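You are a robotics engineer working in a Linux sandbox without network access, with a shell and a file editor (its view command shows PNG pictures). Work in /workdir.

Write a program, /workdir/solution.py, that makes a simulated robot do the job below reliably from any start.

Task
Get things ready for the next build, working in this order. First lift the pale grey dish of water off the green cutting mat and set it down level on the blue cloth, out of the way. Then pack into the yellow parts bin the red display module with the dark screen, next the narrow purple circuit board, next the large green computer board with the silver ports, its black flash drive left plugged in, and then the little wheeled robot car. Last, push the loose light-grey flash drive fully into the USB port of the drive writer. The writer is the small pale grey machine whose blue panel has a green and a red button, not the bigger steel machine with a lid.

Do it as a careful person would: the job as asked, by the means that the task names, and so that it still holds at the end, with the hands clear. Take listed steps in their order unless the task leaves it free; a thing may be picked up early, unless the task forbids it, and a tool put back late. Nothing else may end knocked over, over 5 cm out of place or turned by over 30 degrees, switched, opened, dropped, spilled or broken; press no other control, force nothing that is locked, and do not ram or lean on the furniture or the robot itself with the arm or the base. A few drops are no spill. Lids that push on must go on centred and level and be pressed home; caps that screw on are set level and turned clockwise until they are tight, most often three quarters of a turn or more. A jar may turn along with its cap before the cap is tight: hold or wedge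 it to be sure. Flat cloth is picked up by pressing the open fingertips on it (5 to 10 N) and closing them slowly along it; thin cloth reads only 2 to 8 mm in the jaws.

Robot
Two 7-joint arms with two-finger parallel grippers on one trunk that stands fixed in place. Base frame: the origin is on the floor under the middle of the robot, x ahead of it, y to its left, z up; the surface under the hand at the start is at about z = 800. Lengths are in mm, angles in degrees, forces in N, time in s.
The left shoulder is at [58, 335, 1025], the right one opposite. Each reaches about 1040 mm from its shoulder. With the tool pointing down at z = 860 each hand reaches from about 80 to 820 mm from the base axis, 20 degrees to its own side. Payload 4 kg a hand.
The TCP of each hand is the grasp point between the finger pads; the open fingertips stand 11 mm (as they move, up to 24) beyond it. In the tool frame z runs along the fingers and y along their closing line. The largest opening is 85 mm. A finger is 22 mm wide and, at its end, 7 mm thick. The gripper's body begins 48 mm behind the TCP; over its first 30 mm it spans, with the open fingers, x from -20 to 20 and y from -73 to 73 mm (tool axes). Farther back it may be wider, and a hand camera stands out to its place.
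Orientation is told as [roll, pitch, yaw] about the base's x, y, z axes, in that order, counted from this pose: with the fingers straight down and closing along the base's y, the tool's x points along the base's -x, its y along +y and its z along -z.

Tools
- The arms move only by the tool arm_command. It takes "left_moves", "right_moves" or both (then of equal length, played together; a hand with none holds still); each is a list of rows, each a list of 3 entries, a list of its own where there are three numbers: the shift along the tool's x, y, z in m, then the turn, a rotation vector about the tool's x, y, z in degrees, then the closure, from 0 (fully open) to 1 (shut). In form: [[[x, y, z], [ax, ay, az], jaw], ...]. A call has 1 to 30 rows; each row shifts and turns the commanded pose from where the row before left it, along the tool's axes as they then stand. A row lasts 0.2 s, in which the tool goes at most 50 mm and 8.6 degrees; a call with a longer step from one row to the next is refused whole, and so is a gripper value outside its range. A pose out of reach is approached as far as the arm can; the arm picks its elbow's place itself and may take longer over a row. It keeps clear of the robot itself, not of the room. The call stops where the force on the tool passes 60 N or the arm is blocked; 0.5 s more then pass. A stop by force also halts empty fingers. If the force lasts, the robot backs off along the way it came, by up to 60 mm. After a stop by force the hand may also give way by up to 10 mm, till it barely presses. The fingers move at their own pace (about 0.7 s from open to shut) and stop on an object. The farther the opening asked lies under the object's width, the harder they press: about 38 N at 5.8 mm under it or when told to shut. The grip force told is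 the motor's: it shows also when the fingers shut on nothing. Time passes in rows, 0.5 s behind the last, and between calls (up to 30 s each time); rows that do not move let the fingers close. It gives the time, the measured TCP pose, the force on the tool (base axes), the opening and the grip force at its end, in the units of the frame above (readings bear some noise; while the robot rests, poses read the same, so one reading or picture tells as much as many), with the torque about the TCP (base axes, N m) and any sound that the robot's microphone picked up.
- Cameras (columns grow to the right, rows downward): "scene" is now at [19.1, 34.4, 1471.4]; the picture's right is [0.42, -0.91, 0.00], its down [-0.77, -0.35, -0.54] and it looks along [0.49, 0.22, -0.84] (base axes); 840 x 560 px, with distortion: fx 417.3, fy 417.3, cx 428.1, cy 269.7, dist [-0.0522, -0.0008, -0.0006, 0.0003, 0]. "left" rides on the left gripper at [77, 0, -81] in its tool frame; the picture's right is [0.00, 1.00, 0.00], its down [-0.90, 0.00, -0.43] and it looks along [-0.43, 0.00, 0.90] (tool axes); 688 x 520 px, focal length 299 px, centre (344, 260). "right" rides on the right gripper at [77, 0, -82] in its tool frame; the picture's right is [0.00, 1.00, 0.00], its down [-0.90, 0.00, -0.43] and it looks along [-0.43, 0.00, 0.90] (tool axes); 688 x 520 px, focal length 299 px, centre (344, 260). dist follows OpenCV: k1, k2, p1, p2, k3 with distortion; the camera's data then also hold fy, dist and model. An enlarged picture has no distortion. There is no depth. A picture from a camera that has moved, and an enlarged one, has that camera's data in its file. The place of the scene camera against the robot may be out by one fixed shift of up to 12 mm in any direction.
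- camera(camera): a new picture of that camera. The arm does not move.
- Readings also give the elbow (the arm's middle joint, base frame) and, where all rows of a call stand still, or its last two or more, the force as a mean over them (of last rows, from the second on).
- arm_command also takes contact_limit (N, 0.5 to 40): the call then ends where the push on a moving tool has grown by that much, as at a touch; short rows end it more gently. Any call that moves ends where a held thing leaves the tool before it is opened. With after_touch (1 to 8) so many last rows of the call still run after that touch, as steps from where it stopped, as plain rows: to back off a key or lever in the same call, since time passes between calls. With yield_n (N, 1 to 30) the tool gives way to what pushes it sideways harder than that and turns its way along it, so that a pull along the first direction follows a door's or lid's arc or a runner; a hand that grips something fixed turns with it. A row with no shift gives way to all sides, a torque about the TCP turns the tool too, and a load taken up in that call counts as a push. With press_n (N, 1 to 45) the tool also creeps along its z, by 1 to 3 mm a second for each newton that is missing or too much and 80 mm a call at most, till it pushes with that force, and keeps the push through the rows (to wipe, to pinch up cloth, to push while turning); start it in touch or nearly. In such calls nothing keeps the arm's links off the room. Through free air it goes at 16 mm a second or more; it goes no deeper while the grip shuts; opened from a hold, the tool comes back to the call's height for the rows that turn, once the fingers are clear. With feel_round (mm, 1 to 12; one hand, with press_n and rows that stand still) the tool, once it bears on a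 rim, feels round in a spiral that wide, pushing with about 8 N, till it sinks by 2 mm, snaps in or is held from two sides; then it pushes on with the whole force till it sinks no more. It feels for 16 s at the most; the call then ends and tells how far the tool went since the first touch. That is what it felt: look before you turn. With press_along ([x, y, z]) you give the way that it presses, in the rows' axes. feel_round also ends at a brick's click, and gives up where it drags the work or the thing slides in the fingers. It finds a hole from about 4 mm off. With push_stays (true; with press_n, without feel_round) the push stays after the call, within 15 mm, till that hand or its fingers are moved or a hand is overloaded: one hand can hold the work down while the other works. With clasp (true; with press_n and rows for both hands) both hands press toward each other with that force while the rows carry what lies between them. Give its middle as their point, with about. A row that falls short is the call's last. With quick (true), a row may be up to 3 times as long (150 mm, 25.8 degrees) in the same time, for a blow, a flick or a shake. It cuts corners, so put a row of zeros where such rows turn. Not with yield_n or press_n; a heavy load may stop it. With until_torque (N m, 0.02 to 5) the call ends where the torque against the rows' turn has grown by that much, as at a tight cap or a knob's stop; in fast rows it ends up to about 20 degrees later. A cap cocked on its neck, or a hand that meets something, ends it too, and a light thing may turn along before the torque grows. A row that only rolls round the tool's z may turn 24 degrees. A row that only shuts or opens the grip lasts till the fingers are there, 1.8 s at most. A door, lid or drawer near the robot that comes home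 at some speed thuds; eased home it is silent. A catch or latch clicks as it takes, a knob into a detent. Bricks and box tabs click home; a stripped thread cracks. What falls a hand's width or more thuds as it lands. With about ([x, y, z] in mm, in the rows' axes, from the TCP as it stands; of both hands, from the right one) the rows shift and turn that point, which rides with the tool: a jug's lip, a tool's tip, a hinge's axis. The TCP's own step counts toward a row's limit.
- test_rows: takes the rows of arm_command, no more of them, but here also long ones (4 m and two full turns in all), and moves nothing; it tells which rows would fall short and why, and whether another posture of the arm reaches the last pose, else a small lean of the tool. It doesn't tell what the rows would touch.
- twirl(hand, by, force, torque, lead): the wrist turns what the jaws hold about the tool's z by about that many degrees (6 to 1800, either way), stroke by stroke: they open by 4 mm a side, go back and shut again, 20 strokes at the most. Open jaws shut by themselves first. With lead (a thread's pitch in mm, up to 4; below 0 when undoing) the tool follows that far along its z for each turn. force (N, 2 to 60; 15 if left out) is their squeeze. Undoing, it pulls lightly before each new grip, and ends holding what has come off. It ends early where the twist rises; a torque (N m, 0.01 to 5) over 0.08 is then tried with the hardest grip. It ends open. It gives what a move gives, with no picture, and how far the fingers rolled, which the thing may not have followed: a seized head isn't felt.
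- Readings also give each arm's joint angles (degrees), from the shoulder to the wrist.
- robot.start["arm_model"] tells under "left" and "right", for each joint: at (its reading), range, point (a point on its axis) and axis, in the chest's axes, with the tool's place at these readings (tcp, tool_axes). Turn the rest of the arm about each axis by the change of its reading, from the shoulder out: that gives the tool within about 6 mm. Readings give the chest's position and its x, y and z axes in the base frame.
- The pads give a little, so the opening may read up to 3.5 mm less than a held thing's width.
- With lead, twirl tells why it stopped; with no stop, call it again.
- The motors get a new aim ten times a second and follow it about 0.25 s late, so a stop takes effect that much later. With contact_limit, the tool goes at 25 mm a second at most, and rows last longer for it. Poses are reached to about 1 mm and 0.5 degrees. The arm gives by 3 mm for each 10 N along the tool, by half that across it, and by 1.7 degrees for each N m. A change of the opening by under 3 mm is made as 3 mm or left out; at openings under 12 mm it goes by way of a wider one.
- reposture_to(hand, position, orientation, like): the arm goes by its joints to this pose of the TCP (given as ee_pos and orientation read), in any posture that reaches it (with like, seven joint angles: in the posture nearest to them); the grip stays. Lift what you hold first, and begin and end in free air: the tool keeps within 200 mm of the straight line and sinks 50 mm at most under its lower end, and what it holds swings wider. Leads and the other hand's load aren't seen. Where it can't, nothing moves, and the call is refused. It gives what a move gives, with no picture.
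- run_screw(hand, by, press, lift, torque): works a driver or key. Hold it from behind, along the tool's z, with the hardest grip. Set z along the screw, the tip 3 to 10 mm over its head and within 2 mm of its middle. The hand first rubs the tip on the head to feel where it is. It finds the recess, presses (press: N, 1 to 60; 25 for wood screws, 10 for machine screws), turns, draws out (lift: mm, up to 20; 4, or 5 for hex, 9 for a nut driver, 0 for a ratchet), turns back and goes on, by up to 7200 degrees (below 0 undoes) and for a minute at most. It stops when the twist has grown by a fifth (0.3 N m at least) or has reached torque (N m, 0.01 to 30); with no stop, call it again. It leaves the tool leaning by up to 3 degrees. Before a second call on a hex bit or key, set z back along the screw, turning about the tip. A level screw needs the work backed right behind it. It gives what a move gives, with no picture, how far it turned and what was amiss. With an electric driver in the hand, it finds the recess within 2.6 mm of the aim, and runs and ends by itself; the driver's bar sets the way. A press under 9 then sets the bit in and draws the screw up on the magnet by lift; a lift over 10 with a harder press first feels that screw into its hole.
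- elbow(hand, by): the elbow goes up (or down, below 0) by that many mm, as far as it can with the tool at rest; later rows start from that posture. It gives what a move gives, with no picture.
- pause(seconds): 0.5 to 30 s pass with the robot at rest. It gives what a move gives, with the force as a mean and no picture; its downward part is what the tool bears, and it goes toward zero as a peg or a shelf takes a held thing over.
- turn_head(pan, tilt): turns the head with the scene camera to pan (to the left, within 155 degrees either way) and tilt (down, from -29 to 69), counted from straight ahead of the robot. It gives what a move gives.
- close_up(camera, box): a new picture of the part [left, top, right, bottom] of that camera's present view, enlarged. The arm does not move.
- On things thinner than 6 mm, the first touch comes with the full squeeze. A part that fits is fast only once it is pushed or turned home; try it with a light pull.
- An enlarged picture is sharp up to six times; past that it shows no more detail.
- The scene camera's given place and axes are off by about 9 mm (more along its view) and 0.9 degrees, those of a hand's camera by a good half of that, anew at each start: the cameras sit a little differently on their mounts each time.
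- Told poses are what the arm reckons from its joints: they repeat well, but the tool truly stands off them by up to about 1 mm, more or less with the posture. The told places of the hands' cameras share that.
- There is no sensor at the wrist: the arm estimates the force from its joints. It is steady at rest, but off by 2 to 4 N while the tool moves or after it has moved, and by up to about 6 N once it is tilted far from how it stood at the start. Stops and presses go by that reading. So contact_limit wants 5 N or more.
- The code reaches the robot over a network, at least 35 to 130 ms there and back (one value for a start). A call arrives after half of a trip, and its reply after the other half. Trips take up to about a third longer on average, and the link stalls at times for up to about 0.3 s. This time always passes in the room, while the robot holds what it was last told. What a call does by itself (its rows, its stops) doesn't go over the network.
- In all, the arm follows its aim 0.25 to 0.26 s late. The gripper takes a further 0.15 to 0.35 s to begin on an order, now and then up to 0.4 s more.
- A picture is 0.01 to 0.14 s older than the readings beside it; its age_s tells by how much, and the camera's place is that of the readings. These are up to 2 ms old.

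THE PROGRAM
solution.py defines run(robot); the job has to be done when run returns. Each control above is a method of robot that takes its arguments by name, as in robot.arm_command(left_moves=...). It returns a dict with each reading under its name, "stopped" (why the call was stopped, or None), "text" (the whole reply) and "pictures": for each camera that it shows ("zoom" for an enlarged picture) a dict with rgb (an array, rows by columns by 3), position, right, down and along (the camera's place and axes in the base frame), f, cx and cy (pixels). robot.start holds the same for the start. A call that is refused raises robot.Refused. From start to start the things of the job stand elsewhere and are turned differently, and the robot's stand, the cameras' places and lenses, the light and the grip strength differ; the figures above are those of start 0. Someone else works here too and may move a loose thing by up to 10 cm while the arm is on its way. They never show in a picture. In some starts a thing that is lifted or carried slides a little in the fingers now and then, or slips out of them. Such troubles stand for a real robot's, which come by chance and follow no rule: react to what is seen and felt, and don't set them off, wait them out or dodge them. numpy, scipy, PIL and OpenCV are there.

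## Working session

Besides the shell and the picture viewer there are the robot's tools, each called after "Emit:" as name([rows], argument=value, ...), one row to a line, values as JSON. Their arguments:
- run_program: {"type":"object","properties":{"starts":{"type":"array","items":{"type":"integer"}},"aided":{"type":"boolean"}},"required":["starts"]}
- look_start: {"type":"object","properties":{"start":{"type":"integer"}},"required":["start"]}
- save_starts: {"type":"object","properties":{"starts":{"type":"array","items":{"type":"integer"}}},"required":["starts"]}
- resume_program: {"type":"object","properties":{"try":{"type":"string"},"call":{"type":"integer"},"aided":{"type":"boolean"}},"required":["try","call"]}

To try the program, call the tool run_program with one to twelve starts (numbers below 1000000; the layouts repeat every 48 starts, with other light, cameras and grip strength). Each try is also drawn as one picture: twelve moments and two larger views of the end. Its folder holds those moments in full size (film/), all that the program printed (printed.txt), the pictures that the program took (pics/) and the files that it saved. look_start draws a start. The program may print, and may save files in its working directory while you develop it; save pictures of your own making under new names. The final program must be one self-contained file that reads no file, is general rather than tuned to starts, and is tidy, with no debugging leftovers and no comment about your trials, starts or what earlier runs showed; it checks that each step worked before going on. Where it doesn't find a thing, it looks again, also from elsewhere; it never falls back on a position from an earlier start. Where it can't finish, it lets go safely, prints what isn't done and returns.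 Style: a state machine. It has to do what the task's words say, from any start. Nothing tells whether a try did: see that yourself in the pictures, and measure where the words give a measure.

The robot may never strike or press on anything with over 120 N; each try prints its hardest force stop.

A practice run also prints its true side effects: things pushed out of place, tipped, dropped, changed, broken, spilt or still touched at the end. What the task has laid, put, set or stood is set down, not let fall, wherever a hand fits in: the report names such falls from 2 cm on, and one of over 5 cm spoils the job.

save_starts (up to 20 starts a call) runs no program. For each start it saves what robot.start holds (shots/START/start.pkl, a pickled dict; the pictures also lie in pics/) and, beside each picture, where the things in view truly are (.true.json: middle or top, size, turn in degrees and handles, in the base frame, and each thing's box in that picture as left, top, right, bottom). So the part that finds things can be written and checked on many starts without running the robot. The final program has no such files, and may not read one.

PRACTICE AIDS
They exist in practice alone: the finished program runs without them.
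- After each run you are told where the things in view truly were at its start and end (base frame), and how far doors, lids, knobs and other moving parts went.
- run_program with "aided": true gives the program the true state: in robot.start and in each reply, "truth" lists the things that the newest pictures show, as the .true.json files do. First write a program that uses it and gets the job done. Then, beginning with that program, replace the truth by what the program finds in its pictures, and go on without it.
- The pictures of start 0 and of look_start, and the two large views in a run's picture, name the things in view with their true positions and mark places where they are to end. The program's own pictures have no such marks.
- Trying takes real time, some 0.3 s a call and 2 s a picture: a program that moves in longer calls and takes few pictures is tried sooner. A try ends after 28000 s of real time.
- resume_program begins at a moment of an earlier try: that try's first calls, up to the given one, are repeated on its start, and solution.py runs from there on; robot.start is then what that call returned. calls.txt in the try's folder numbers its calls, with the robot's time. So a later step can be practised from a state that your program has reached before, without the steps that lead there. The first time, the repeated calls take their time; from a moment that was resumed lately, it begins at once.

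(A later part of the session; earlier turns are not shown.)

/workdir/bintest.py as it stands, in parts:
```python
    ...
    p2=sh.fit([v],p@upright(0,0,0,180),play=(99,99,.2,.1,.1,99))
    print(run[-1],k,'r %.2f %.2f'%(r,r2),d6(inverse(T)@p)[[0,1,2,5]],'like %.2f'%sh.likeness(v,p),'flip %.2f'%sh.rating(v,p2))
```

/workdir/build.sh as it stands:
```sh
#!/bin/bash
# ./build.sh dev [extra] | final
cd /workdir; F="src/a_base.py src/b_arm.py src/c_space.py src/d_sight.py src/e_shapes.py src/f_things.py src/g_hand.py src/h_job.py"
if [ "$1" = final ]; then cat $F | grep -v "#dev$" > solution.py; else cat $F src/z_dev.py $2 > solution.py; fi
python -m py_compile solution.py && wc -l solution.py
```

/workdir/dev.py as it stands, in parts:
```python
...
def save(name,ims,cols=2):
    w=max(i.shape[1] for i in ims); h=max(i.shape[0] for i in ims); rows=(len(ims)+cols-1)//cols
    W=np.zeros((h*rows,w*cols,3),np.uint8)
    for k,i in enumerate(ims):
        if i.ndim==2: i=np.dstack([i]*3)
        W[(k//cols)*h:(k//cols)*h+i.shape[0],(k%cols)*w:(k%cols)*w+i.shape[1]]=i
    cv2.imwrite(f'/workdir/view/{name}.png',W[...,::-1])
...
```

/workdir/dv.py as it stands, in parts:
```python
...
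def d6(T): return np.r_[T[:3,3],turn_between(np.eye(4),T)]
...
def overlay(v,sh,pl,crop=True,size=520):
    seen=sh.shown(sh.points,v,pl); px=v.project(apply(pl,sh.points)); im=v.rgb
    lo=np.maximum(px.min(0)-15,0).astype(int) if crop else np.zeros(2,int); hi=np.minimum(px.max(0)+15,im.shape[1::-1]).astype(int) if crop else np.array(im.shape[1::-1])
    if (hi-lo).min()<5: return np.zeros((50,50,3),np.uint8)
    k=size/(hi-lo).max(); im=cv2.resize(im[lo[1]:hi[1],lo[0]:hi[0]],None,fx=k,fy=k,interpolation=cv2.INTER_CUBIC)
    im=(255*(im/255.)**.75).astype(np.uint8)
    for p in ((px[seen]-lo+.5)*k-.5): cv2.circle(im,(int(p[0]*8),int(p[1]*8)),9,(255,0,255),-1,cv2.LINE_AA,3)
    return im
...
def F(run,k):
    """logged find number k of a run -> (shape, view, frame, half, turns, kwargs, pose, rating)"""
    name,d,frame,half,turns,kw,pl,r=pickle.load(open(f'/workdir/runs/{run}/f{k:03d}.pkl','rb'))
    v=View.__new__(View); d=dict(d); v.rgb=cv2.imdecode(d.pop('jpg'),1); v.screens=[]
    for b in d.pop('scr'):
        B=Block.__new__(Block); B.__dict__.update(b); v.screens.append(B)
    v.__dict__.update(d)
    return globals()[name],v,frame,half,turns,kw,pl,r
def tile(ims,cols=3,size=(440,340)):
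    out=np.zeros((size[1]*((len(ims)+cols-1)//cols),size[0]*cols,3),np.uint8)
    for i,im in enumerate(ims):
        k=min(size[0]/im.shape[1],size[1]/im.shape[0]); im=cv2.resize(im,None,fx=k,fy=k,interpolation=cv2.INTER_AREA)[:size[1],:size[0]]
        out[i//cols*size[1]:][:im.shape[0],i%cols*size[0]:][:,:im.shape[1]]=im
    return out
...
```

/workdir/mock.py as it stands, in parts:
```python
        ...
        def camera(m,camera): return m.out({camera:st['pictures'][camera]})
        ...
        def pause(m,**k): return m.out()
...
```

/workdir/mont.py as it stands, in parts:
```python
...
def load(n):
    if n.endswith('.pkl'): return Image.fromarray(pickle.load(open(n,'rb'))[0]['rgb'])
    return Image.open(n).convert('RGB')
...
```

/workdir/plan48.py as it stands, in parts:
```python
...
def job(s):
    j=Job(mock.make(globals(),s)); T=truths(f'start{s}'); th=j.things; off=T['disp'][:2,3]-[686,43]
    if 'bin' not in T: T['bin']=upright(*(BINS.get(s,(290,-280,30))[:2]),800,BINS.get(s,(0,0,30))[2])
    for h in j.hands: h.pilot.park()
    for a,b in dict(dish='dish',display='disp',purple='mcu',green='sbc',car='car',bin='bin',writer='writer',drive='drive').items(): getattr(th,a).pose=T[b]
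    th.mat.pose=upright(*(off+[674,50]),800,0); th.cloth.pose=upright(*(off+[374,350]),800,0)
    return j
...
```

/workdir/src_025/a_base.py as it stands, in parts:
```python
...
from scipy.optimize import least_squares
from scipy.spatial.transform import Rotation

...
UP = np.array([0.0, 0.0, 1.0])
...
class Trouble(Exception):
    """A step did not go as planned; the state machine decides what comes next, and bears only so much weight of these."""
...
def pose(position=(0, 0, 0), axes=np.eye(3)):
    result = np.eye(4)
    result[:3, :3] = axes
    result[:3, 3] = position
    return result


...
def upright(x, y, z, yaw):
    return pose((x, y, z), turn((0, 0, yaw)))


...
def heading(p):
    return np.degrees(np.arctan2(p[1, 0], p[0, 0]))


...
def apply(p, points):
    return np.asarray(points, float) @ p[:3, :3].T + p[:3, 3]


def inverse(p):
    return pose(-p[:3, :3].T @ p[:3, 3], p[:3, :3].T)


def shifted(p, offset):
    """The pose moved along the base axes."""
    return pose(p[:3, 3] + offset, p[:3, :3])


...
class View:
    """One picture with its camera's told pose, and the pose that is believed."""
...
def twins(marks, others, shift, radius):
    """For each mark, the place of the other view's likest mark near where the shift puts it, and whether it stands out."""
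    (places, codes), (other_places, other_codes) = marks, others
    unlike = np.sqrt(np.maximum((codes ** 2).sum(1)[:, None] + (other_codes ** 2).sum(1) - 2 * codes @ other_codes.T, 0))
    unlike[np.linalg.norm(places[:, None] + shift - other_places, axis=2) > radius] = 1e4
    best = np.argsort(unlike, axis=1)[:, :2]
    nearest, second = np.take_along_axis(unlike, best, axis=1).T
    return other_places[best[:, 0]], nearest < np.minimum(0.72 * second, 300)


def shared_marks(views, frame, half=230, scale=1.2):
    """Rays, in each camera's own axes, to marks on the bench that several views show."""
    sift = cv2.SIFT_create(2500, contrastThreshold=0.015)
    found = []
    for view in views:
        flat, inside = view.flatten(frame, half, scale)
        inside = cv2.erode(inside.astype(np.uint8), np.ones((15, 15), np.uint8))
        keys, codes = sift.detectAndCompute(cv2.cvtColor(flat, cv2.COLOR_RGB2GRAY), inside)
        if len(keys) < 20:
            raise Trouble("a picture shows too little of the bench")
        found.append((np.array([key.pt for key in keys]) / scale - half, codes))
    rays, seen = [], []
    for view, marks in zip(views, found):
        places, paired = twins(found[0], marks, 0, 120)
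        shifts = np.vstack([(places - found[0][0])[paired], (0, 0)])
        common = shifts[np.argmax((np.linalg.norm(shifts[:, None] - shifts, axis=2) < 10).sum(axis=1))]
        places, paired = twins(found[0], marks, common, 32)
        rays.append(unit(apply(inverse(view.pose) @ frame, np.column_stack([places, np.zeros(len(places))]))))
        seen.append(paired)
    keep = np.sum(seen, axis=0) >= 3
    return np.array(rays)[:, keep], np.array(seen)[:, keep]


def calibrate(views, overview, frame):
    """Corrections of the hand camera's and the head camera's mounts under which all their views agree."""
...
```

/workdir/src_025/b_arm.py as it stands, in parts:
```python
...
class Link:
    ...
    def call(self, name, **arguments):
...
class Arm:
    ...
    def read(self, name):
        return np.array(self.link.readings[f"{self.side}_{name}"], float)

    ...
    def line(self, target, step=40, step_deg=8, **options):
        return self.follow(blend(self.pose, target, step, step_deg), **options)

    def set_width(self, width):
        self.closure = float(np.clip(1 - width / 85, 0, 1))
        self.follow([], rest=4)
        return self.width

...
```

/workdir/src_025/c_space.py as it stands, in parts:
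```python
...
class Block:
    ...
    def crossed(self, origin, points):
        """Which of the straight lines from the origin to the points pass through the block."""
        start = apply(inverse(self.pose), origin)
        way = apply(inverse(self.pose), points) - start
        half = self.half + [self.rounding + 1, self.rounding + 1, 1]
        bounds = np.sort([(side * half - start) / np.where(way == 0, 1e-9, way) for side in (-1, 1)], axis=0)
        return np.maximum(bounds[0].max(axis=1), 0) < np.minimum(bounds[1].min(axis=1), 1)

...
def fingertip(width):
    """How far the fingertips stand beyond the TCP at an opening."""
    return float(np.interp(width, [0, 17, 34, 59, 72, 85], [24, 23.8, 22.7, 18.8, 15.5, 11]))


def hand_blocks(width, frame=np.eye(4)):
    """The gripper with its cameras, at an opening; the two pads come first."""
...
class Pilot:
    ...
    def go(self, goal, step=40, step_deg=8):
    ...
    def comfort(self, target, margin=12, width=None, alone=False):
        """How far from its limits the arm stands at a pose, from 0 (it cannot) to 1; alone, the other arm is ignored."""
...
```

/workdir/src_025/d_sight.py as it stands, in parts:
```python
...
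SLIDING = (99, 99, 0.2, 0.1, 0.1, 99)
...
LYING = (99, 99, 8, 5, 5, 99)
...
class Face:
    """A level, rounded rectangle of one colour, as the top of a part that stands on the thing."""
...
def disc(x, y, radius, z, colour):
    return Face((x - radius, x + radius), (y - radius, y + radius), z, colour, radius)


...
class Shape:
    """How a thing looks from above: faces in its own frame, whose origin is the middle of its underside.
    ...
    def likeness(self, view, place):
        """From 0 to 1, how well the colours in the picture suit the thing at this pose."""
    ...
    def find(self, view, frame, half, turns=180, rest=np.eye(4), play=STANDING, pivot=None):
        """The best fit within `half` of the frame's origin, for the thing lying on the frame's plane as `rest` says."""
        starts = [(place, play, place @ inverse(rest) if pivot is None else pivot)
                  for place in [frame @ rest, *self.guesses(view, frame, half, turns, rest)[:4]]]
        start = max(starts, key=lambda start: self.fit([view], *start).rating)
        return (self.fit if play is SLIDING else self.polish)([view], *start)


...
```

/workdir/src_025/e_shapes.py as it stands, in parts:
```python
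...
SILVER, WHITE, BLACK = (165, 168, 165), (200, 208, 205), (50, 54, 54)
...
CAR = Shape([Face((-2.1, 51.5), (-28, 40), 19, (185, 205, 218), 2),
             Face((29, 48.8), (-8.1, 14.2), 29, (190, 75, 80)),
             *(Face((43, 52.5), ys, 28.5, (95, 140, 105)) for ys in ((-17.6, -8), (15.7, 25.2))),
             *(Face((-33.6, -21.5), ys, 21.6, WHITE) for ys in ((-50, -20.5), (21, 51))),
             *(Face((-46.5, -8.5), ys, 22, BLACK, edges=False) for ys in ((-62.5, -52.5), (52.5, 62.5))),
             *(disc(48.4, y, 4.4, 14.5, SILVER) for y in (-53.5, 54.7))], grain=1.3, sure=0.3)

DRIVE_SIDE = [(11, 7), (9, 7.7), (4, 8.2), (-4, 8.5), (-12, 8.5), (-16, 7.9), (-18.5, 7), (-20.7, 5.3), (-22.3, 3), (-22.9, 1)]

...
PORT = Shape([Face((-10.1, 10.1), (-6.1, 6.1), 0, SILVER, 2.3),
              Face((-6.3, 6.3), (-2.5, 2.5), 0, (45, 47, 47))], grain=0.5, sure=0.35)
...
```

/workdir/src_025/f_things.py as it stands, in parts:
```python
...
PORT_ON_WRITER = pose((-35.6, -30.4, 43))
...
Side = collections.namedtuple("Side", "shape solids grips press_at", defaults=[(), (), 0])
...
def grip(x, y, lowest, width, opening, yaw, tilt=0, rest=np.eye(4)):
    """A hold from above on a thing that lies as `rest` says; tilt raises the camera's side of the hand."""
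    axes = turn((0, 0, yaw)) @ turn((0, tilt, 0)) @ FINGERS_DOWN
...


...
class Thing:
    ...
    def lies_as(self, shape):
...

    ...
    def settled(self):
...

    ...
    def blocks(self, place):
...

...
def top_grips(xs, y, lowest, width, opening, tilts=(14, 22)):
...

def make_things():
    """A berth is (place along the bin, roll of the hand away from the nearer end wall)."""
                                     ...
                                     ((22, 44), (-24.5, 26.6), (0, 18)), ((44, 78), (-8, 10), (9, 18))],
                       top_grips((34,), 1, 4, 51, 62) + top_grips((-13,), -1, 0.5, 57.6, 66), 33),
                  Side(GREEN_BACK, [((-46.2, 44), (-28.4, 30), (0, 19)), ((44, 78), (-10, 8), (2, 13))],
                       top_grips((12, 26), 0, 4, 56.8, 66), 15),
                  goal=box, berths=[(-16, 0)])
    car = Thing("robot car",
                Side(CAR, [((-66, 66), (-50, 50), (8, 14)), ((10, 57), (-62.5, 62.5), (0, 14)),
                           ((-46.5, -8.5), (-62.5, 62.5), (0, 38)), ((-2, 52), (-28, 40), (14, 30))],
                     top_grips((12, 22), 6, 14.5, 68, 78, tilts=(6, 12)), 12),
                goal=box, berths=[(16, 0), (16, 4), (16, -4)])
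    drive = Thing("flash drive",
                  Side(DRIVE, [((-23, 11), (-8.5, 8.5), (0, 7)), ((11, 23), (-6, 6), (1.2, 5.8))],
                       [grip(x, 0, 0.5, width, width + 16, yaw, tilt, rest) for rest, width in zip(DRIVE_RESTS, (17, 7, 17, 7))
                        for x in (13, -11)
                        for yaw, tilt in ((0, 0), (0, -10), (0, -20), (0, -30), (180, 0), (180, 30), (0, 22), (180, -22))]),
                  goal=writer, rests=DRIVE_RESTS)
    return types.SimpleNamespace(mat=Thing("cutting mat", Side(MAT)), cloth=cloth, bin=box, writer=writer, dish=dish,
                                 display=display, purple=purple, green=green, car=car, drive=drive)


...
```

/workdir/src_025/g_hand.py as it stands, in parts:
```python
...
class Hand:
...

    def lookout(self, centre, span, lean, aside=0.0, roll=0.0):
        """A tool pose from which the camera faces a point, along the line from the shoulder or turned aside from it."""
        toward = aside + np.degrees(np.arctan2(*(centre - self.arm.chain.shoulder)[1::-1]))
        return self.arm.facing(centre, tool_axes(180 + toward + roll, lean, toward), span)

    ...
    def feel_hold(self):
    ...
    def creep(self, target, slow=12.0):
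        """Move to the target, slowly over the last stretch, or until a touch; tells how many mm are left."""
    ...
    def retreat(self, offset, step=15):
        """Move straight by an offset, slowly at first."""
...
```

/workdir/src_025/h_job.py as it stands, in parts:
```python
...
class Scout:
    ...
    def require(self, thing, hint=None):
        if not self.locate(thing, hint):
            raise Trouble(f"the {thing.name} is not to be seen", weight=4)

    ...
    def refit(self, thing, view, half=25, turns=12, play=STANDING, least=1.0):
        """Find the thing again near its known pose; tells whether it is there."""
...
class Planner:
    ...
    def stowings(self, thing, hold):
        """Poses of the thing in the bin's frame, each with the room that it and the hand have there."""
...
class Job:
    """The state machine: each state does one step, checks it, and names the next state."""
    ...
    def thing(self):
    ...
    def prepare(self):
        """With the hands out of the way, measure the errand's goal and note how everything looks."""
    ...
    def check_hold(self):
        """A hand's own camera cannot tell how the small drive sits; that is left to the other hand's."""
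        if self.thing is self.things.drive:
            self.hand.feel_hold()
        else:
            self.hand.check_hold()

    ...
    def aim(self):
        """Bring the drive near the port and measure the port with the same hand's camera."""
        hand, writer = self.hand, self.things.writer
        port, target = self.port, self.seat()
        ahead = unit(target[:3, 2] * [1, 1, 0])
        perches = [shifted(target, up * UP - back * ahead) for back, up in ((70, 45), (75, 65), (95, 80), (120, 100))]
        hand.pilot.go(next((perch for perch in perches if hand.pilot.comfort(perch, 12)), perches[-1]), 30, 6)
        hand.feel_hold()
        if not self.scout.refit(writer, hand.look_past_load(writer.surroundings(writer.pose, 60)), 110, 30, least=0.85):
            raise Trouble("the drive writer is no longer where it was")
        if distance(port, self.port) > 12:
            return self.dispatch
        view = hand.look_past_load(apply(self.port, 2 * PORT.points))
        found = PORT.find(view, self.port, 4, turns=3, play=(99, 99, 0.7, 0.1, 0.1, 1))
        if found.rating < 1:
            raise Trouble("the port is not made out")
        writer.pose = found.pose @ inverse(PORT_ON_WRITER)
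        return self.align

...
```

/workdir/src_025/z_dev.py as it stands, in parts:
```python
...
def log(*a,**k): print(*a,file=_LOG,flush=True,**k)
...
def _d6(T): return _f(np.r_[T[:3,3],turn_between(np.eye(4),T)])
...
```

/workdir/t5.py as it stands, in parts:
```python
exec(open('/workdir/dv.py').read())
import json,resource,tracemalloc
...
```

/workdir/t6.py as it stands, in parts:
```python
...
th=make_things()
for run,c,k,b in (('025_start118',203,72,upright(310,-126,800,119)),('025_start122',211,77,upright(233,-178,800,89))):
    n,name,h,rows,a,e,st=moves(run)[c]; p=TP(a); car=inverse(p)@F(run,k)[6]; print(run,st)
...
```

View /workdir/view/f.png

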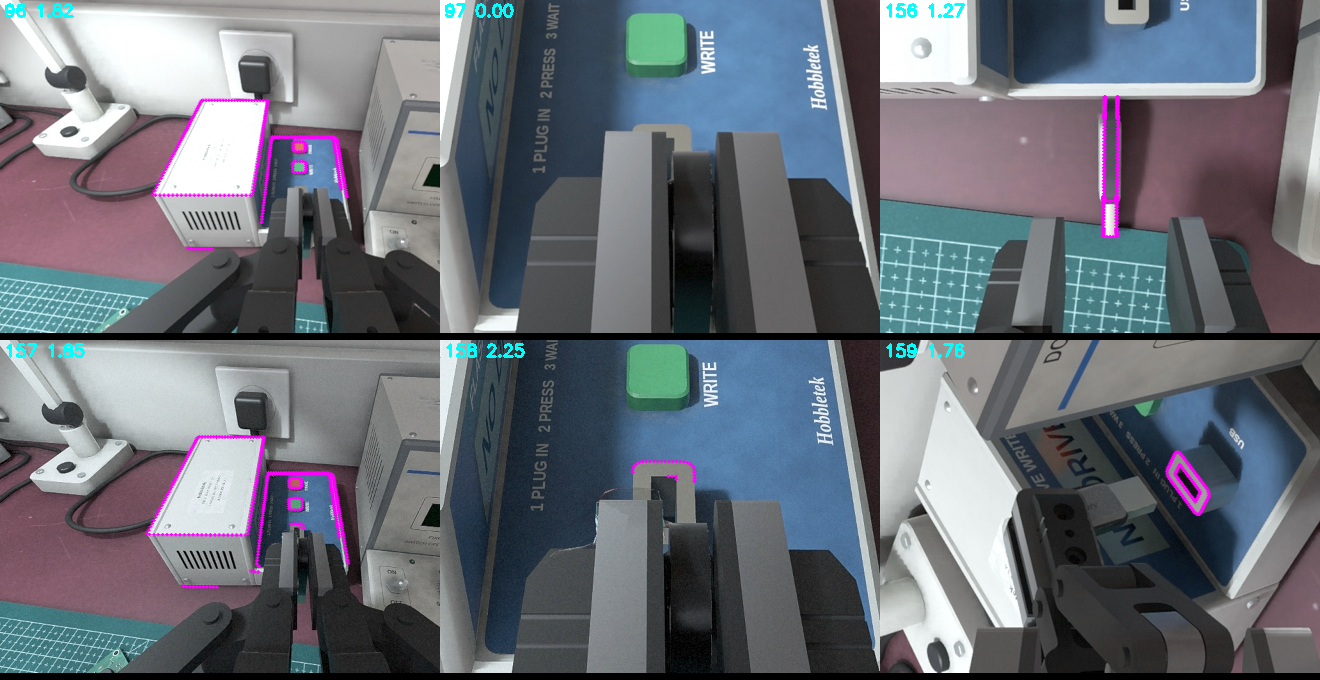

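```bash
cd /workdir; cat src/x8.py; echo ------; cat src/x9.py; echo -----; head -30 src/x7.py
```

```text
# ---- experiment: look at the undersides
def keep(name, v, **more):
    d={k_:x for k_,x in v.__dict__.items() if k_ not in('tones','screens')}; d.update(more); _pk.dump(d,open(name+'.pkl','wb'))
def show_under(job):
    hand=job.hand; other=job.planner.other(hand); th=job.thing; s=hand.arm.sign
    hand.check_hold()
    opts=[]
    for up,x,z,roll,fw in itertools.product((20,10,0),(480,560),(1080,1130,1030),(0,90,180,270),(20,0,40)):
        d=turn((0,0,s*fw))@np.array([0,-s*np.cos(np.radians(up)),np.sin(np.radians(up))])
        T=square_to((x,s*20,z),d)@upright(0,0,0,roll)
        c=hand.pilot.comfort(T,20)
        if c>0.6: opts.append(T)
        if len(opts)>6: break
    for T in opts:
        if hand.pilot.travel(T,20,5): break
    else: log('no show pose'); return
    place=hand.load_pose; n=-place[:3,2]; c=apply(place,th.points).mean(0); k=0; used=[]
    cands=[]
    for span,lean,aside,roll in itertools.product((230,290),range(20,111,10),range(-120,121,15),(0,90,180,270)):
        T=other.lookout(c,span,lean,aside,roll); e=unit(apply(T,other.arm.camera.mount[:3,3])-c)
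        if e@n>0.75 and other.arm.chain.slack(T)>20: cands.append((e@n-span/2000-angle(pose(axes=tool_axes(180)),T)/1500,T,e))
    for _,T,e in sorted(cands,key=lambda a:-a[0]):
        if any(e@u>np.cos(np.radians(24)) for u in used): continue
        if other.pilot.comfort(T,20)>0.3 and other.pilot.travel(T):
            used.append(e); v=other.look(th.surroundings(place,15)); keep('u_%s_%d'%(th.name.split()[0],k),v,place=place); k+=1
            log('view',e@n)
            if k==3: break
    other.pilot.park()
    hand.pilot.go(hand.refuge,20,5)
_dispatch=Job.dispatch
_SHOWN=set()
def dispatch(self):
    if self.thing.name not in _SHOWN:
        _SHOWN.add(self.thing.name); show_under(self)
    return _dispatch(self)
Job.dispatch=dispatch
def run(robot):
    job=Job(robot); job.errands.pop(0); job.errands.pop(); job.finish=lambda:None
    job.run()
------

# ---- experiment (practice only): open the jaws once on the way, to exercise the recovery
_SEED=2
_DROPPED={'display module'}; _JOB=[None]
_travel=Pilot.travel
def travel(self,goal,step=40,step_deg=8):
    job=_JOB[0]; hand=job.hand
    if hand and hand.held and hand.pilot is self and hand.loaded and hand.held.name not in _DROPPED and distance(goal,self.arm.pose)>80 and (hand.held is not job.things.drive or _RNG.random()<0.6):
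        way=self.route(goal,step,step_deg)
        if way:
            _DROPPED.add(hand.held.name); k=int(len(way)*_RNG.random()); arm=self.arm
            k=min(k,len(way)-1); k0=max(0,k-8)
            if k0: arm.follow(way[:k0],rest=0)
            poses=way[k0:k+3]; loose=float(np.clip(1-(arm.width+5)/85,0,1))
            rows=[[[float(v)/1000 for v in apply(inverse(a),b[:3,3])],[float(v) for v in turn_between(a,b)],1.0 if k0+i<k-3 else loose] for i,(a,b) in enumerate(zip([arm.pose,*poses],poses))]
            rows+=[[[0,0,0],[0,0,0],loose]]*4
            arm.link.call('arm_command',**{arm.side+'_moves':rows})
            log('## FORCED DROP',hand.held.name,k,len(way),_d6(hand.load_pose))
            arm.set_width(min(85,arm.width+10)); arm.set_width(0)
            raise Trouble('forced drop')
    return _travel(self,goal,step,step_deg)
Pilot.travel=travel
def _tr(name):
    key={'display module':'display module','purple circuit board':'microcontroller board','green computer board':'single-board computer','robot car':'robot car','flash drive':'flash drive'}[name]
    for k,t in _TR.items():
        if k.startswith(key): log('   TRUTH',k,{a:b for a,b in t.items() if a not in('name','box','size','handles')})
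_seek=Job.seek
def seek(self):
    th=self.thing
    try: return _seek(self)
    finally: log('   SEEK ->',th.name,[n for n,v in globals().items() if v is th.shape][0],_d6(th.pose)); _tr(th.name)
seek.__name__='seek'
Job.seek=seek
_giveup=Job.give_up
def give_up(self):
    _giveup(self)
    if len(self.errands)>1 and self.link.readings['time_s']<2200: return self.advance()
Job.give_up=give_up
_adv=Job.advance
def advance(self):
    if self.thing is self.things.purple: del self.errands[1:3]
    return _adv(self)
Job.advance=advance
_rec=Job.recover
def recover(self):
    if self.link.readings['time_s']>_CAP[0]: self.troubles=99
    return _rec(self)
Job.recover=recover
_beg=Job.begin_errand; _CAP=[1e9]
def begin(self): _beg(self); _CAP[0]=self.link.readings['time_s']+(450 if self.surveyed else 600)
Job.begin_errand=begin
def run(robot):
    global _RNG; _RNG=np.random.default_rng(_SEED+int(abs(10*sum(robot.start['left_ee_pos'])+robot.start['pictures']['scene']['rgb'][::50,::50].sum())))
    job=Job(robot); _JOB[0]=job; job.errands.pop(0); job.finish=lambda:None
    job.run()
    print('t',job.link.readings['time_s'],'left',[t.name for t in job.errands])
-----

# ---- experiment: drive only
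PORT = Shape([Face((-10.1, 10.1), (-6.1, 6.1), 0, (165, 168, 165), 2.3), Face((-6.3, 6.3), (-2.5, 2.5), 0, (45, 47, 47))], grain=0.5)
PORT_ON_WRITER = pose((-35.9, -30.2, 43))
def drive_grip(roll, lean, x, depth, flip=0):
    width = 7 if roll % 180 else 17
    axes = turn((roll, 0, 0)) @ turn((0, lean - 90, 0)) @ turn((0, 0, flip)) @ FINGERS_DOWN
    return Grip(pose(np.array([x, 0, 3.5]) - (fingertip(width) - depth) * axes[:, 2], axes), width, width + 16)
def keep(name, v):
    d={k_:x for k_,x in v.__dict__.items() if k_ not in('tones','screens')}; _pk.dump(d,open(name+'.pkl','wb'))
def seated(port, flip):
    return port @ upright(0, 0, 0, 90 + flip) @ pose((0, 0, 11), turn((0, 90, 0))) @ pose((0, 0, -3.5))
def meeting(giver, taker, hold):
    zs = np.array([giver.grip.pose[:3, 2], hold.pose[:3, 2]])
    for height, dip, x in itertools.product((1000, 1060), (45, 20, 70, 0), (520, 600)):
        ahead = turn((0, dip, 0))[:, 0]
        axes = Rotation.align_vectors([ahead - [0, h.arm.sign, 0] for h in (giver, taker)], zs)[0].as_matrix()
        place = pose((x, 0, height), axes)
        if giver.pilot.usable(place @ giver.grip.pose) and taker.arm.chain.posture(place @ hold.pose) is not None:
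            return place
def hand_over(job, giver, taker, hold, tag):
    th = job.things.drive
    place = meeting(giver, taker, hold); log('meet', _d6(place))
    giver.pilot.go(place @ giver.grip.pose)
    keep(tag+'_g0', giver.look(apply(place, 1.5*th.points)))
    try: giver.check_hold()
    except Trouble as e: log(e)
    place = giver.arm.pose @ inverse(giver.grip.pose)
    taker.arm.set_width(hold.opening)
    target = place @ hold.pose
```

```bash
cd /workdir; python - <<'E'
p='src/a_base.py'; s=open(p).read()
old=s[s.index("    unlike = np.sqrt(np.maximum((codes"):s.index("\n\ndef shared_marks")]
new='''    near = (cdist(places + shift, other_places) < radius).view(np.uint8)
    unlike, best = cv2.batchDistance(codes, other_codes, cv2.CV_32F, normType=cv2.NORM_L2, K=2, mask=near)
    return other_places[best[:, 0]], unlike[:, 0] < np.minimum(0.72 * unlike[:, 1], 300)
'''
s=s.replace(old,new)
s=s.replace("(np.linalg.norm(shifts[:, None] - shifts, axis=2) < 10)","(cdist(shifts, shifts) < 10)")
s=s.replace("from scipy.spatial.transform","from scipy.spatial.distance import cdist\nfrom scipy.spatial.transform")
open(p,'w').write(s)

p='src/e_shapes.py'; s=open(p).read()
s=s.replace('''DRIVE_SIDE = ''','''CHASSIS_SIDE = [(63.6, 33.5), (53.8, 33.5), (53.8, 62), (8.9, 62), (8.9, 50), (-60.5, 50), (-65.5, 40)]

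CAR_BACK = Shape([Face(None, None, 23.7, None, corners=CHASSIS_SIDE + [(x, -y) for x, y in CHASSIS_SIDE[::-1]]),
                  *(Face((-34.2, -22.7), ys, 23.7, (145, 143, 133)) for ys in ((-48, -20.5), (20.5, 48))),
                  *(Face((-46.5, -8.5), ys, 22, BLACK, edges=False) for ys in ((-62.5, -52.5), (52.5, 62.5))),
                  *(disc(46.2, y, 4, 23.7, SILVER) for y in (-53, 53)),
                  Face((-10.2, 51.9), (-25.5, 32.3), 31.7, (44, 66, 78), 2),
                  disc(43.7, 0, 4.7, 32.5, WHITE)], grain=1.3, slope=-0.082)

DRIVE_SIDE = ''')
open(p,'w').write(s)

p='src/f_things.py'; s=open(p).read()
s=s.replace('''                     top_grips((12, 22), 6, 14.5, 68, 78, tilts=(6, 12)), 12),
''','''                     top_grips((12, 22), 6, 14.5, 68, 78, tilts=(6, 12)), 12),
                Side(CAR_BACK, [((-66, 64), (-50, 50), (14, 24)), ((9, 54), (-62.5, 62.5), (12, 22)),
                                ((-46.5, -8.5), (-62.5, 62.5), (0, 38)), ((-10, 52), (-26, 33), (0, 31))],
                     top_grips((12, 22), 3.4, 24, 58, 70, tilts=(6, 12)), 12),
''')
open(p,'w').write(s)

p='src/h_job.py'; s=open(p).read()
s=s.replace('is not to be seen", weight=4)','is not to be seen", weight=5)')
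old=s[s.index("        perches = [shifted(target, up * UP"):s.index("        hand.feel_hold()\n        if not self.scout.refit(writer, hand.look_past_load")]
new='''        steps = sorted(itertools.product((70, 90, 115, 140), (45, 65, 85, 105)), key=sum)
        perches = [shifted(target, up * UP - back * ahead) for back, up in steps]
        perches.sort(key=lambda perch: hand.hides(perch, apply(port, PORT.points)))
        hand.pilot.go(next((perch for perch in perches if hand.pilot.comfort(perch, 12)), perches[-1]), 30, 6)
'''
s=s.replace(old,new)
old='''        if found.rating < 1:
            raise Trouble("the port is not made out")
        writer.pose = found.pose @ inverse(PORT_ON_WRITER)
'''
new='''        if found.rating > 1:
            writer.pose = found.pose @ inverse(PORT_ON_WRITER)
        elif self.troubles == self.troubles_at_grasp:
            raise Trouble("the port is not made out")
'''
assert old in s
s=s.replace(old,new)
open(p,'w').write(s)

p='src/g_hand.py'; s=open(p).read()
s=s.replace('''    def lookout(self''','''    def hides(self, tool, points):
        """Whether, with the tool at a pose, the fingers or their load hide a good part of these points from the camera."""
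        screens = hand_blocks(self.arm.width, tool)[:8] + self.held.blocks(tool @ inverse(self.grip.pose))
        eye = apply(tool, self.arm.camera.mount[:3, 3])
        return np.any([block.crossed(eye, points) for block in screens], axis=0).mean() > 0.2

    def lookout(self''')
open(p,'w').write(s)
E
./build.sh dev; python t5.py; python - <<'E'
exec(open('/workdir/dv.py').read())
th=make_things(); ims=[]
for k in (82,83,91,123,193,203):
    sh,v,fr,half,turns,kw,pl,r=F('025_start122',k)
    f=CAR_BACK.find(v,upright(280,0,804,0),60,play=SLIDING if k<90 else LYING); print(k,round(f.rating,2),d6(f.pose),'like %.2f'%CAR_BACK.likeness(v,f.pose)); ims.append(overlay(v,CAR_BACK,f.pose))
save('f',[tile(ims)],1)
for run,k in (('025_start118',69),('025_start118',71),('025_start118',77),('025_start122',87),('025_start122',86),('025_start122',94)):
    sh,v,fr,half,turns,kw,pl,r=F(run,k); print(run,k,round(r,2),'back',round(CAR_BACK.find(v,fr,half,180,play=kw['play']).rating,2))
E
```

```text
2294 solution.py
rss0 105.84375
left 8 [-5.18 -0.34  3.02  0.22  0.38 -0.47] [-0.22  1.96 14.97  0.18 -1.05 -0.53] 2.508223533630371 rss 234.6171875
right 8 [ -2.67   2.64 -10.01  -0.19   0.17   0.03] [-7.46  9.9   9.3   0.53 -0.64 -0.23] 2.3355002403259277 rss 255.23046875
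82 1.36 [287.87   7.22 803.95   0.01   0.03  73.84] like 0.81
83 1.43 [287.48   6.95 803.97   0.02   0.02  73.83] like 0.82
91 1.48 [289.53   9.52 793.59   1.71  -1.99  73.84] like 0.83
123 1.51 [289.43   5.56 797.43  -0.45   1.57  74.13] like 0.80
193 1.64 [289.1    7.73 796.63   0.98  -0.89  73.93] like 0.83
203 1.48 [289.84   6.26 799.79  -0.64   0.17  74.42] like 0.81
025_start118 69 1.47 back 0.65
025_start118 71 2.11 back 0.78
025_start118 77 1.48 back 0.4
025_start122 87 0.64 back 0.63
025_start122 86 0.47 back 0.33
025_start122 94 0.62 back 1.48
```

View /workdir/view/f.png

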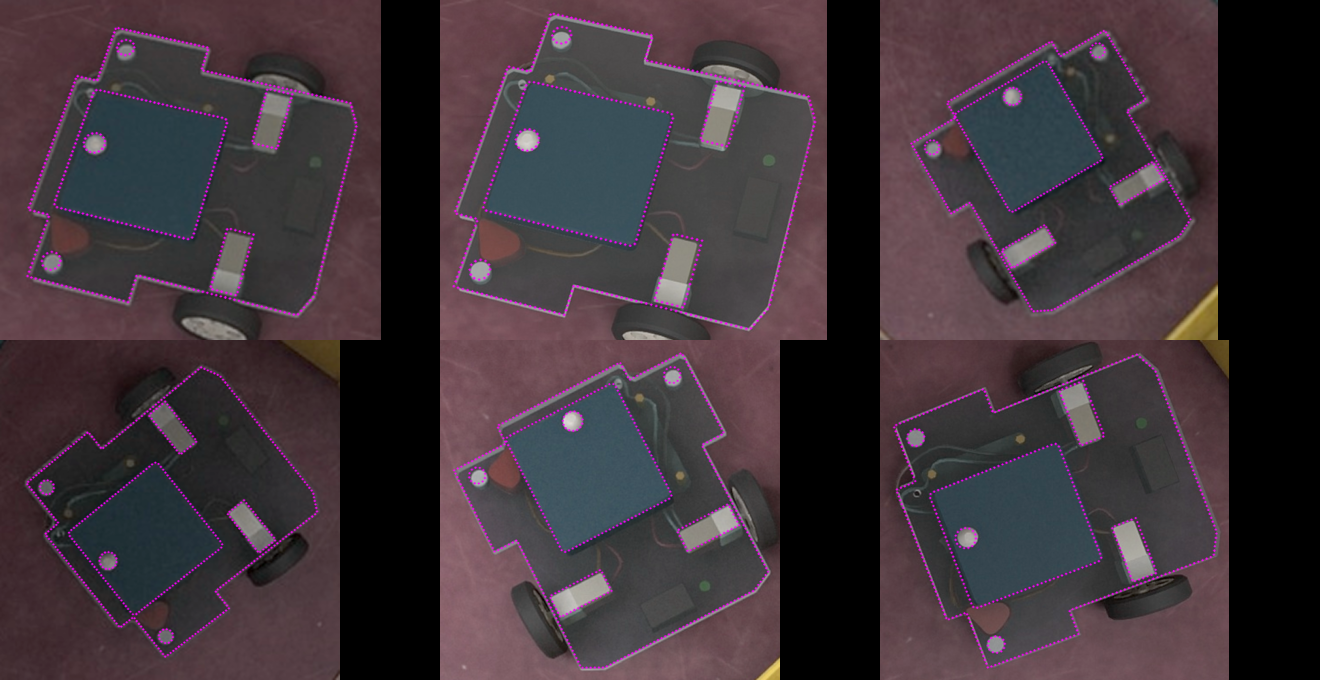

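```bash
cd /workdir; cat > t7.py <<'E'
exec(open('/workdir/plan48.py').read().split("if __name__")[0])
j=job(22); car=j.things.car
for tilt in (0,2,4,6,12):
  for g in top_grips((12,22),6,14.5,68,78,tilts=(tilt,)):
    print(tilt,d6(g.pose)[:3].round(),[round(float(r),1) for _,r in j.planner.stowings(car,g)])
car.lies_as(CAR_BACK)
for g in car.grips: print('back',d6(g.pose).round(),[round(float(r),1) for _,r in j.planner.stowings(car,g)])
E
python t7.py; grep -h -A5 "^== grasp robot" runs/020*/log.txt runs/025*/log.txt | grep "arm . 4 \|contact" | awk '{for(i=1;i<=NF;i++){if($i=="P")z=$(i+3); if($i=="F")f=$(i+3); if($i=="w")w=$(i+1)}; printf "%s/%s/%s%s", z,f,w,(w<70?"\n":" -> ")}' | paste -sd';'; grep -h -A1 "^== dispatch robot" runs/020*/log.txt runs/025*/log.txt | grep find | sed 's/.*rel//' | awk '{printf "(%s %s %s) ",$3,$4,$5}'
```

```text
0 [12.  6. 31.] [-0.1, -0.1, 0.1, 0.1, 0.1, 0.1]
0 [12.  6. 31.] [2.3, 2.3, 2.3, 2.3, 2.3, 2.3]
0 [22.  6. 31.] [-0.6, -0.6, -0.4, -0.5, -0.5, -0.4]
0 [22.  6. 31.] [2.3, 2.3, 2.3, 2.3, 2.3, 2.3]
2 [13.  6. 31.] [-0.2, -0.2, 0.1, 0.1, 0.1, 0.1]
2 [11.  6. 31.] [2.3, 2.3, 2.3, 2.3, 2.3, 2.3]
2 [23.  6. 31.] [-0.4, -0.4, -0.1, -0.1, -0.1, -0.1]
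2 [21.  6. 31.] [2.3, 2.3, 2.3, 2.3, 2.3, 2.3]
4 [13.  6. 32.] [0.1, 0.1, 0.6, 0.5, 0.5, 0.6]
4 [11.  6. 32.] [2.3, 2.3, 2.3, 2.3, 2.3, 2.3]
4 [23.  6. 32.] [0.1, 0.1, 0.2, 0.2, 0.2, 0.2]
4 [21.  6. 32.] [2.3, 2.3, 2.3, 2.3, 2.3, 2.3]
6 [14.  6. 32.] [0.1, 0.1, 0.1, 0.1, 0.1, 0.1]
6 [10.  6. 32.] [2.3, 2.3, 2.3, 2.3, 2.3, 2.3]
6 [24.  6. 32.] [0.3, 0.3, 0.1, 0.1, 0.1, 0.1]
6 [20.  6. 32.] [2.3, 2.3, 2.3, 2.3, 2.3, 2.3]
12 [15.  6. 33.] [0.0, 0.0, 0.0, -0.1, -0.1, 0.0]
12 [ 9.  6. 33.] [2.3, 2.3, 2.3, 2.3, 2.3, 2.3]
12 [25.  6. 33.] [-0.7, -0.7, 0.0, -0.6, -0.6, 0.0]
12 [19.  6. 33.] [2.3, 2.3, 2.3, 2.3, 2.3, 2.3]
back [  14.    3.   44.   -0. -174.   -0.] [0.4, 0.4, 2.6, 2.6, 2.6, 2.6]
back [  16.    3.   45.   -0. -168.   -0.] [0.1, 0.1, 0.6, 0.1, 0.1, 0.6]
back [ 10.   3.  44. 180.  -0.   9.] [2.5, 2.5, 2.6, 2.6, 2.6, 2.6]
back [  8.   3.  45. 179.  -0.  19.] [2.5, 2.5, 2.6, 2.6, 2.6, 2.6]
back [  24.    3.   44.   -0. -174.   -0.] [1.2, 1.2, 2.6, 2.6, 2.6, 2.6]
back [  26.    3.   45.   -0. -168.   -0.] [0.1, 0.1, 2.2, 1.7, 1.7, 2.2]
back [ 20.   3.  44. 180.  -0.   9.] [2.5, 2.5, 2.6, 2.6, 2.6, 2.6]
back [ 18.   3.  45. 179.  -0.  19.] [2.5, 2.5, 2.6, 2.6, 2.6, 2.6]
835.4/-2.1/78.4 -> 839.7/2.7/66.3;835.1/2.0/78.3 -> 838.6/8.5/66.0;835.9/1.1/78.5 -> 839.1/3.8/66.0;833.9/2.3/78.5 -> 838.3/5.4/66.0;832.8/1.9/78.8 -> 836.0/3.6/66.0;834.3/4.4/78.4 -> 838.0/8.3/65.9;834.6/-2.3/78.4 -> 837.7/3.2/66.0;840.0/-1.4/78.4 -> 844.3/5.5/66.0;839.5/0.7/79.2 -> 843.4/6.4/66.4;834.5/0.1/78.5 -> 838.4/4.6/65.9;834.4/2.6/78.5 -> 838.1/7.7/66.0;834.1/-0.7/78.4 -> 838.9/3.9/66.4;836.7/4.7/78.3 -> 839.9/7.6/65.9;836.4/5.8/78.8 -> 839.7/7.8/65.9;833.6/4.2/78.8 -> 837.5/9.8/66.0;834.3/3.0/78.5 -> 838.0/7.0/65.9;834.3/0.0/78.4 -> 838.5/4.0/65.9;834.7/-0.2/78.0 -> 837.9/5.6/66.0;834.5/4.2/78.4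 -> 837.9/9.1/66.0;834.6/3.9/78.4 -> 838.0/7.6/66.0;835.2/-0.8/78.5 -> 838.7/3.6/66.3;834.7/-0.9/78.1 -> 838.2/3.5/65.9;834.3/4.3/78.5 -> 838.0/7.6/65.9;835.2/3.6/78.9 -> 839.2/8.3/66.1;834.4/2.0/78.4 -> 838.3/7.0/66.0;833.4/1.0/78.5 -> 838.0/8.0/66.0;839.2/0.6/78.5 -> 835.7/1.4/78.5 -> 839.5/9.4/66.1
(-2.6 0.6 0.0) (-3.4 0.9 0.5) (-1.4 0.8 0.4) (-2.0 1.5 -0.1) (-2.0 1.6 0.9) (-3.5 1.1 0.4) (-3.6 0.4 -0.3) (-2.7 2.2 1.0) (-3.5 3.2 -9.1) (-2.9 0.8 0.7) (-3.2 0.9 -0.3) (-2.1 1.5 0.3) (-2.9 1.3 0.8) (-3.9 0.5 0.2) (-2.7 0.6 0.1) (-2.2 1.5 0.4) (-2.7 0.8 -0.3) (-3.7 1.4 0.5) (-3.7 0.6 -0.1) (-1.9 0.9 0.1) (-3.0 1.0 0.4) (-4.1 1.3 0.1) (-2.5 1.0 0.3) (-2.5 1.1 0.0) (-3.7 0.9 0.2) 
```

```bash
cd /workdir; for t in dish display purple green; do echo "== $t"; grep -h -A4 "^== grasp $t" runs/025*/log.txt | grep "arm . 4 \|contact" | awk '{for(i=1;i<=NF;i++){if($i=="P")z=$(i+3); if($i=="F")f=$(i+3); if($i=="w")w=$(i+1)}; if($0~/contact/){z0=z;f0=f;w0=w} else printf "%.0f>%.0f dz%.1f dF%.1f; ", w0,w,z-z0,f-f0}'; echo;  grep -h -A1 "^== dispatch $t" runs/025*/log.txt | grep find | sed 's/.*rel//' | awk '{printf "%s ",$3}'; echo; done; grep -A14 "^== deliver robot" runs/025_start111/log.txt | cut -c1-170
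```

```text
== dish
24>3 dz0.1 dF-0.1; 24>3 dz0.1 dF0.1; 24>3 dz0.1 dF0.0; 24>3 dz0.0 dF-0.1; 24>3 dz0.0 dF-1.0; 24>3 dz0.2 dF0.5; 24>3 dz0.1 dF-0.1; 24>3 dz0.0 dF2.4; 24>3 dz0.0 dF0.2; 24>3 dz0.1 dF0.0; 24>3 dz0.0 dF0.1; 
0.7 -0.1 0.9 -0.5 0.3 0.1 0.2 -0.1 1.1 0.5 0.5 
== display
56>50 dz0.3 dF-0.2; 57>50 dz0.3 dF-0.4; 56>50 dz0.4 dF0.2; 56>50 dz0.2 dF0.1; 56>50 dz0.5 dF1.9; 56>50 dz0.5 dF-0.9; 56>50 dz0.3 dF0.8; 56>50 dz0.1 dF0.1; 56>50 dz0.8 dF2.6; 56>50 dz0.2 dF2.6; 56>50 dz0.1 dF-0.3; 56>50 dz0.3 dF-0.1; 56>50 dz0.3 dF-0.1; 
-0.8 -0.4 -0.8 -0.7 -0.1 -0.3 -0.2 -0.1 -0.8 -0.3 -0.1 
== purple
37>28 dz0.1 dF0.2; 38>28 dz-0.5 dF-0.4; 38>28 dz0.1 dF-1.0; 37>28 dz0.1 dF-0.3; 38>28 dz0.2 dF0.0; 37>28 dz0.0 dF-0.5; 36>28 dz0.0 dF-0.1; 37>28 dz0.0 dF0.3; 37>28 dz0.0 dF-1.5; 37>28 dz0.0 dF0.3; 36>28 dz0.2 dF0.4; 
0.9 0.4 0.3 -0.1 0.4 0.0 -0.1 0.3 0.3 0.3 0.3 
== green
62>51 dz0.4 dF1.6; 62>51 dz0.5 dF-0.1; 62>51 dz0.4 dF0.1; 62>54 dz1.1 dF1.6; 62>63 dz0.2 dF-1.4; 67>67 dz1.1 dF-0.8; 67>58 dz2.6 dF2.6; 62>51 dz1.5 dF2.1; 62>51 dz1.1 dF-0.8; 62>51 dz1.5 dF1.1; 62>51 dz1.8 dF-1.7; 62>51 dz0.4 dF-0.5; 62>51 dz0.3 dF-0.5; 63>51 dz1.6 dF3.1; 62>51 dz1.2 dF3.6; 
0.3 0.0 -0.4 -0.5 -1.1 0.5 -0.3 -0.6 -0.0 -0.1 -0.2 
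== deliver robot car call 184 real 1637
185 t406 arm l 22  P 402.2 -229.4 980.5 O 5.4 12.5 92.3 F -0.6 0.0 -2.4 w 65.9 Q 50 46 -7 50 -6 76 35 
   find#65 CAR call 186 r 1.95 392.9 -220.6 945.9 -2.9 3.1 -88.1 | rel -0.1 -0.1 -0.1 0.0 0.3 0.0 0.4s
   fresh 0 0 shown 23568 covered 5507
189 t409 arm l 3  P 402.8 -229.7 971.1 O 5.9 12.5 93.0 F -0.7 -0.1 -3.6 w 65.9 Q  
190 t415 arm l 30 {'contact_limit': 6} P 403.2 -229.4 857.7 O 5.4 12.9 92.9 F -0.7 0.8 -2.1 w 65.9 Q 50 51 -6 64 -8 58 38 
191 t418 arm l 18 {'contact_limit': 6} P 402.9 -230.0 852.5 O 5.7 13.1 92.8 F -0.3 0.7 -2.2 w 65.9 Q 50 52 -7 64 -8 57 38 STOP  row 9 (left hand): the force on the tool c
192 t420 arm l 4  P 402.9 -230.0 852.5 O 5.7 13.1 92.8 F -0.4 0.8 -0.8 w 78.8 Q  
193 t423 arm l 13  P 402.4 -230.1 981.7 O 5.5 12.7 92.8 F 0.0 1.7 -0.5 w 78.8 Q 50 46 -7 50 -7 76 34 
== verify robot car call 193 real 1746
194 t425 arm l 4  P 402.4 -230.1 981.7 O 5.5 12.7 92.8 F 0.0 1.5 -0.6 w 85.1 Q  
   find#66 CAR call 195 r 1.95 395.2 -220.8 813.7 -5.7 5.5 -87.3 | rel -0.8 1.9 -4.1 -7.1 0.0 0.3 0.9s
== advance robot car call 195 real 1758
== prepare flash drive call 195 real 1758
196 t431 arm l 22  P 267.7 540.3 1088.6 O 0.0 -0.2 -179.7 F 0.5 1.0 -0.1 w 85.1 Q 4 -5 46 102 4 82 41 
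```

```bash
cd /workdir; cat > mkres.py <<'E'
"""mkres.py RUN : camera corrections of an earlier try, for resume experiments"""
exec(open('/workdir/dv.py').read())
from PIL import Image
def P(n):
    j=json.load(open(n[:-4]+'.json')); j['rgb']=np.array(Image.open(n).convert('RGB')); return View(j)
out={}
for run in sys.argv[1:]:
    d=f'runs/{run}/pics/'; ov=P(sorted(glob.glob(d+'*_zoom.png'))[0]); m=F(run,1)[6]; fr=upright(*apply(upright(*m[:2,3],800,heading(m)),(-74,0,5)),0); c={}
    for h in ('left','right'): c[h],c['scene']=calibrate([P(n) for n in sorted(glob.glob(d+f'*_{h}.png'))[1:9]],ov,fr)
    pickle.dump(c,open(f'/workdir/cal_{run}.pkl','wb')); print(run,*[d6(v) for v in c.values()])
E
python mkres.py 025_start118 025_start122
cat > src/x10.py <<'E'

# ---- experiment (practice only): go on from a moment of an earlier try
class Proxy:
    def __init__(self,robot,start): self.r=robot; self.start=start
    def __getattr__(self,n): return getattr(self.r,n)
def run(robot):
    r=robot.pause(seconds=0.5)
    name='025_start122' if r['time_s']>430 else '025_start118'
    start=dict(_pk.load(open('/workdir/shots/26/start.pkl','rb'))); start.update({k:v for k,v in r.items() if k!='pictures'})
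    start['pictures']={c:robot.camera(camera=c)['pictures'][c] for c in ('scene','left','right')}
    job=Job(Proxy(robot,start)); c=_pk.load(open(f'/workdir/cal_{name}.pkl','rb')); th=job.things
    job.scout.head.correction=c['scene']
    for h in job.hands: h.arm.camera.correction=c[h.arm.side]; h.arm.closure=1-h.arm.width/85
    if name.endswith('122'):
        th.mat.pose=upright(574,50,800,0); th.bin.pose=upright(232,-182,800,90); th.writer.pose=upright(797,-54,800,3); th.cloth.pose=upright(277,348,800,0); th.dish.pose=upright(283,319,803,0); th.drive.pose=upright(650,-229,800,20)
        th.car.pose=upright(250,-130,900,90)
    else:
        th.mat.pose=upright(624,50,800,0); th.bin.pose=upright(310,-126,800,118.3); th.writer.pose=upright(891,-50,800,-90); th.cloth.pose=upright(327,348,800,0); th.dish.pose=upright(305,371,803,0); th.drive.pose=upright(700,-229,800,20)
        th.car.pose=upright(664,180,803,-89.5)
        th.car.sides=(th.car.sides[0]._replace(grips=top_grips((12,),6,14.5,68,78,tilts=(0,))),th.car.sides[1]); th.car.lies_as(CAR)
        g=job.grasp
        def grasp():
            hand=job.hand; target=job.thing.settled@job.hold.pose; log('target',_d6(target))
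            hand.arm.line(shifted(target,20*UP),step=10)
            for w in (78,74):
                hand.arm.set_width(w); hand.creep(shifted(target,-10*UP),slow=20); job.link.call('pause',seconds=0.5)
                log('probe tip z',hand.arm.pose[2,3]-fingertip(hand.arm.width)); hand.retreat(12*UP)
            hand.arm.set_width(78); job.grasp=g
            return g()
        job.grasp=grasp
    th.car.lifted=True; del job.errands[:4]; del job.errands[1:]; job.surveyed=True; job.finish=lambda:None
    def first():
        job.prepare(); job.scout.require(th.car); return job.plan
    job.survey=first
    job.run()
E
./build.sh dev src/x10.py
```

```text
025_start118 [-1.67  3.7  16.94  0.01 -0.42  0.51] [-3.05  3.27  2.95  0.69 -0.15  0.33] [ 1.03 -0.91  4.19  0.05 -0.15  0.06]
025_start122 [-1.02  4.72  1.55  0.08 -0.    0.4 ] [-7.66 18.65 -4.13 -0.73  0.98 -0.06] [-4.31  2.25 -4.54 -0.19  0.05  0.37]
2329 solution.py
```

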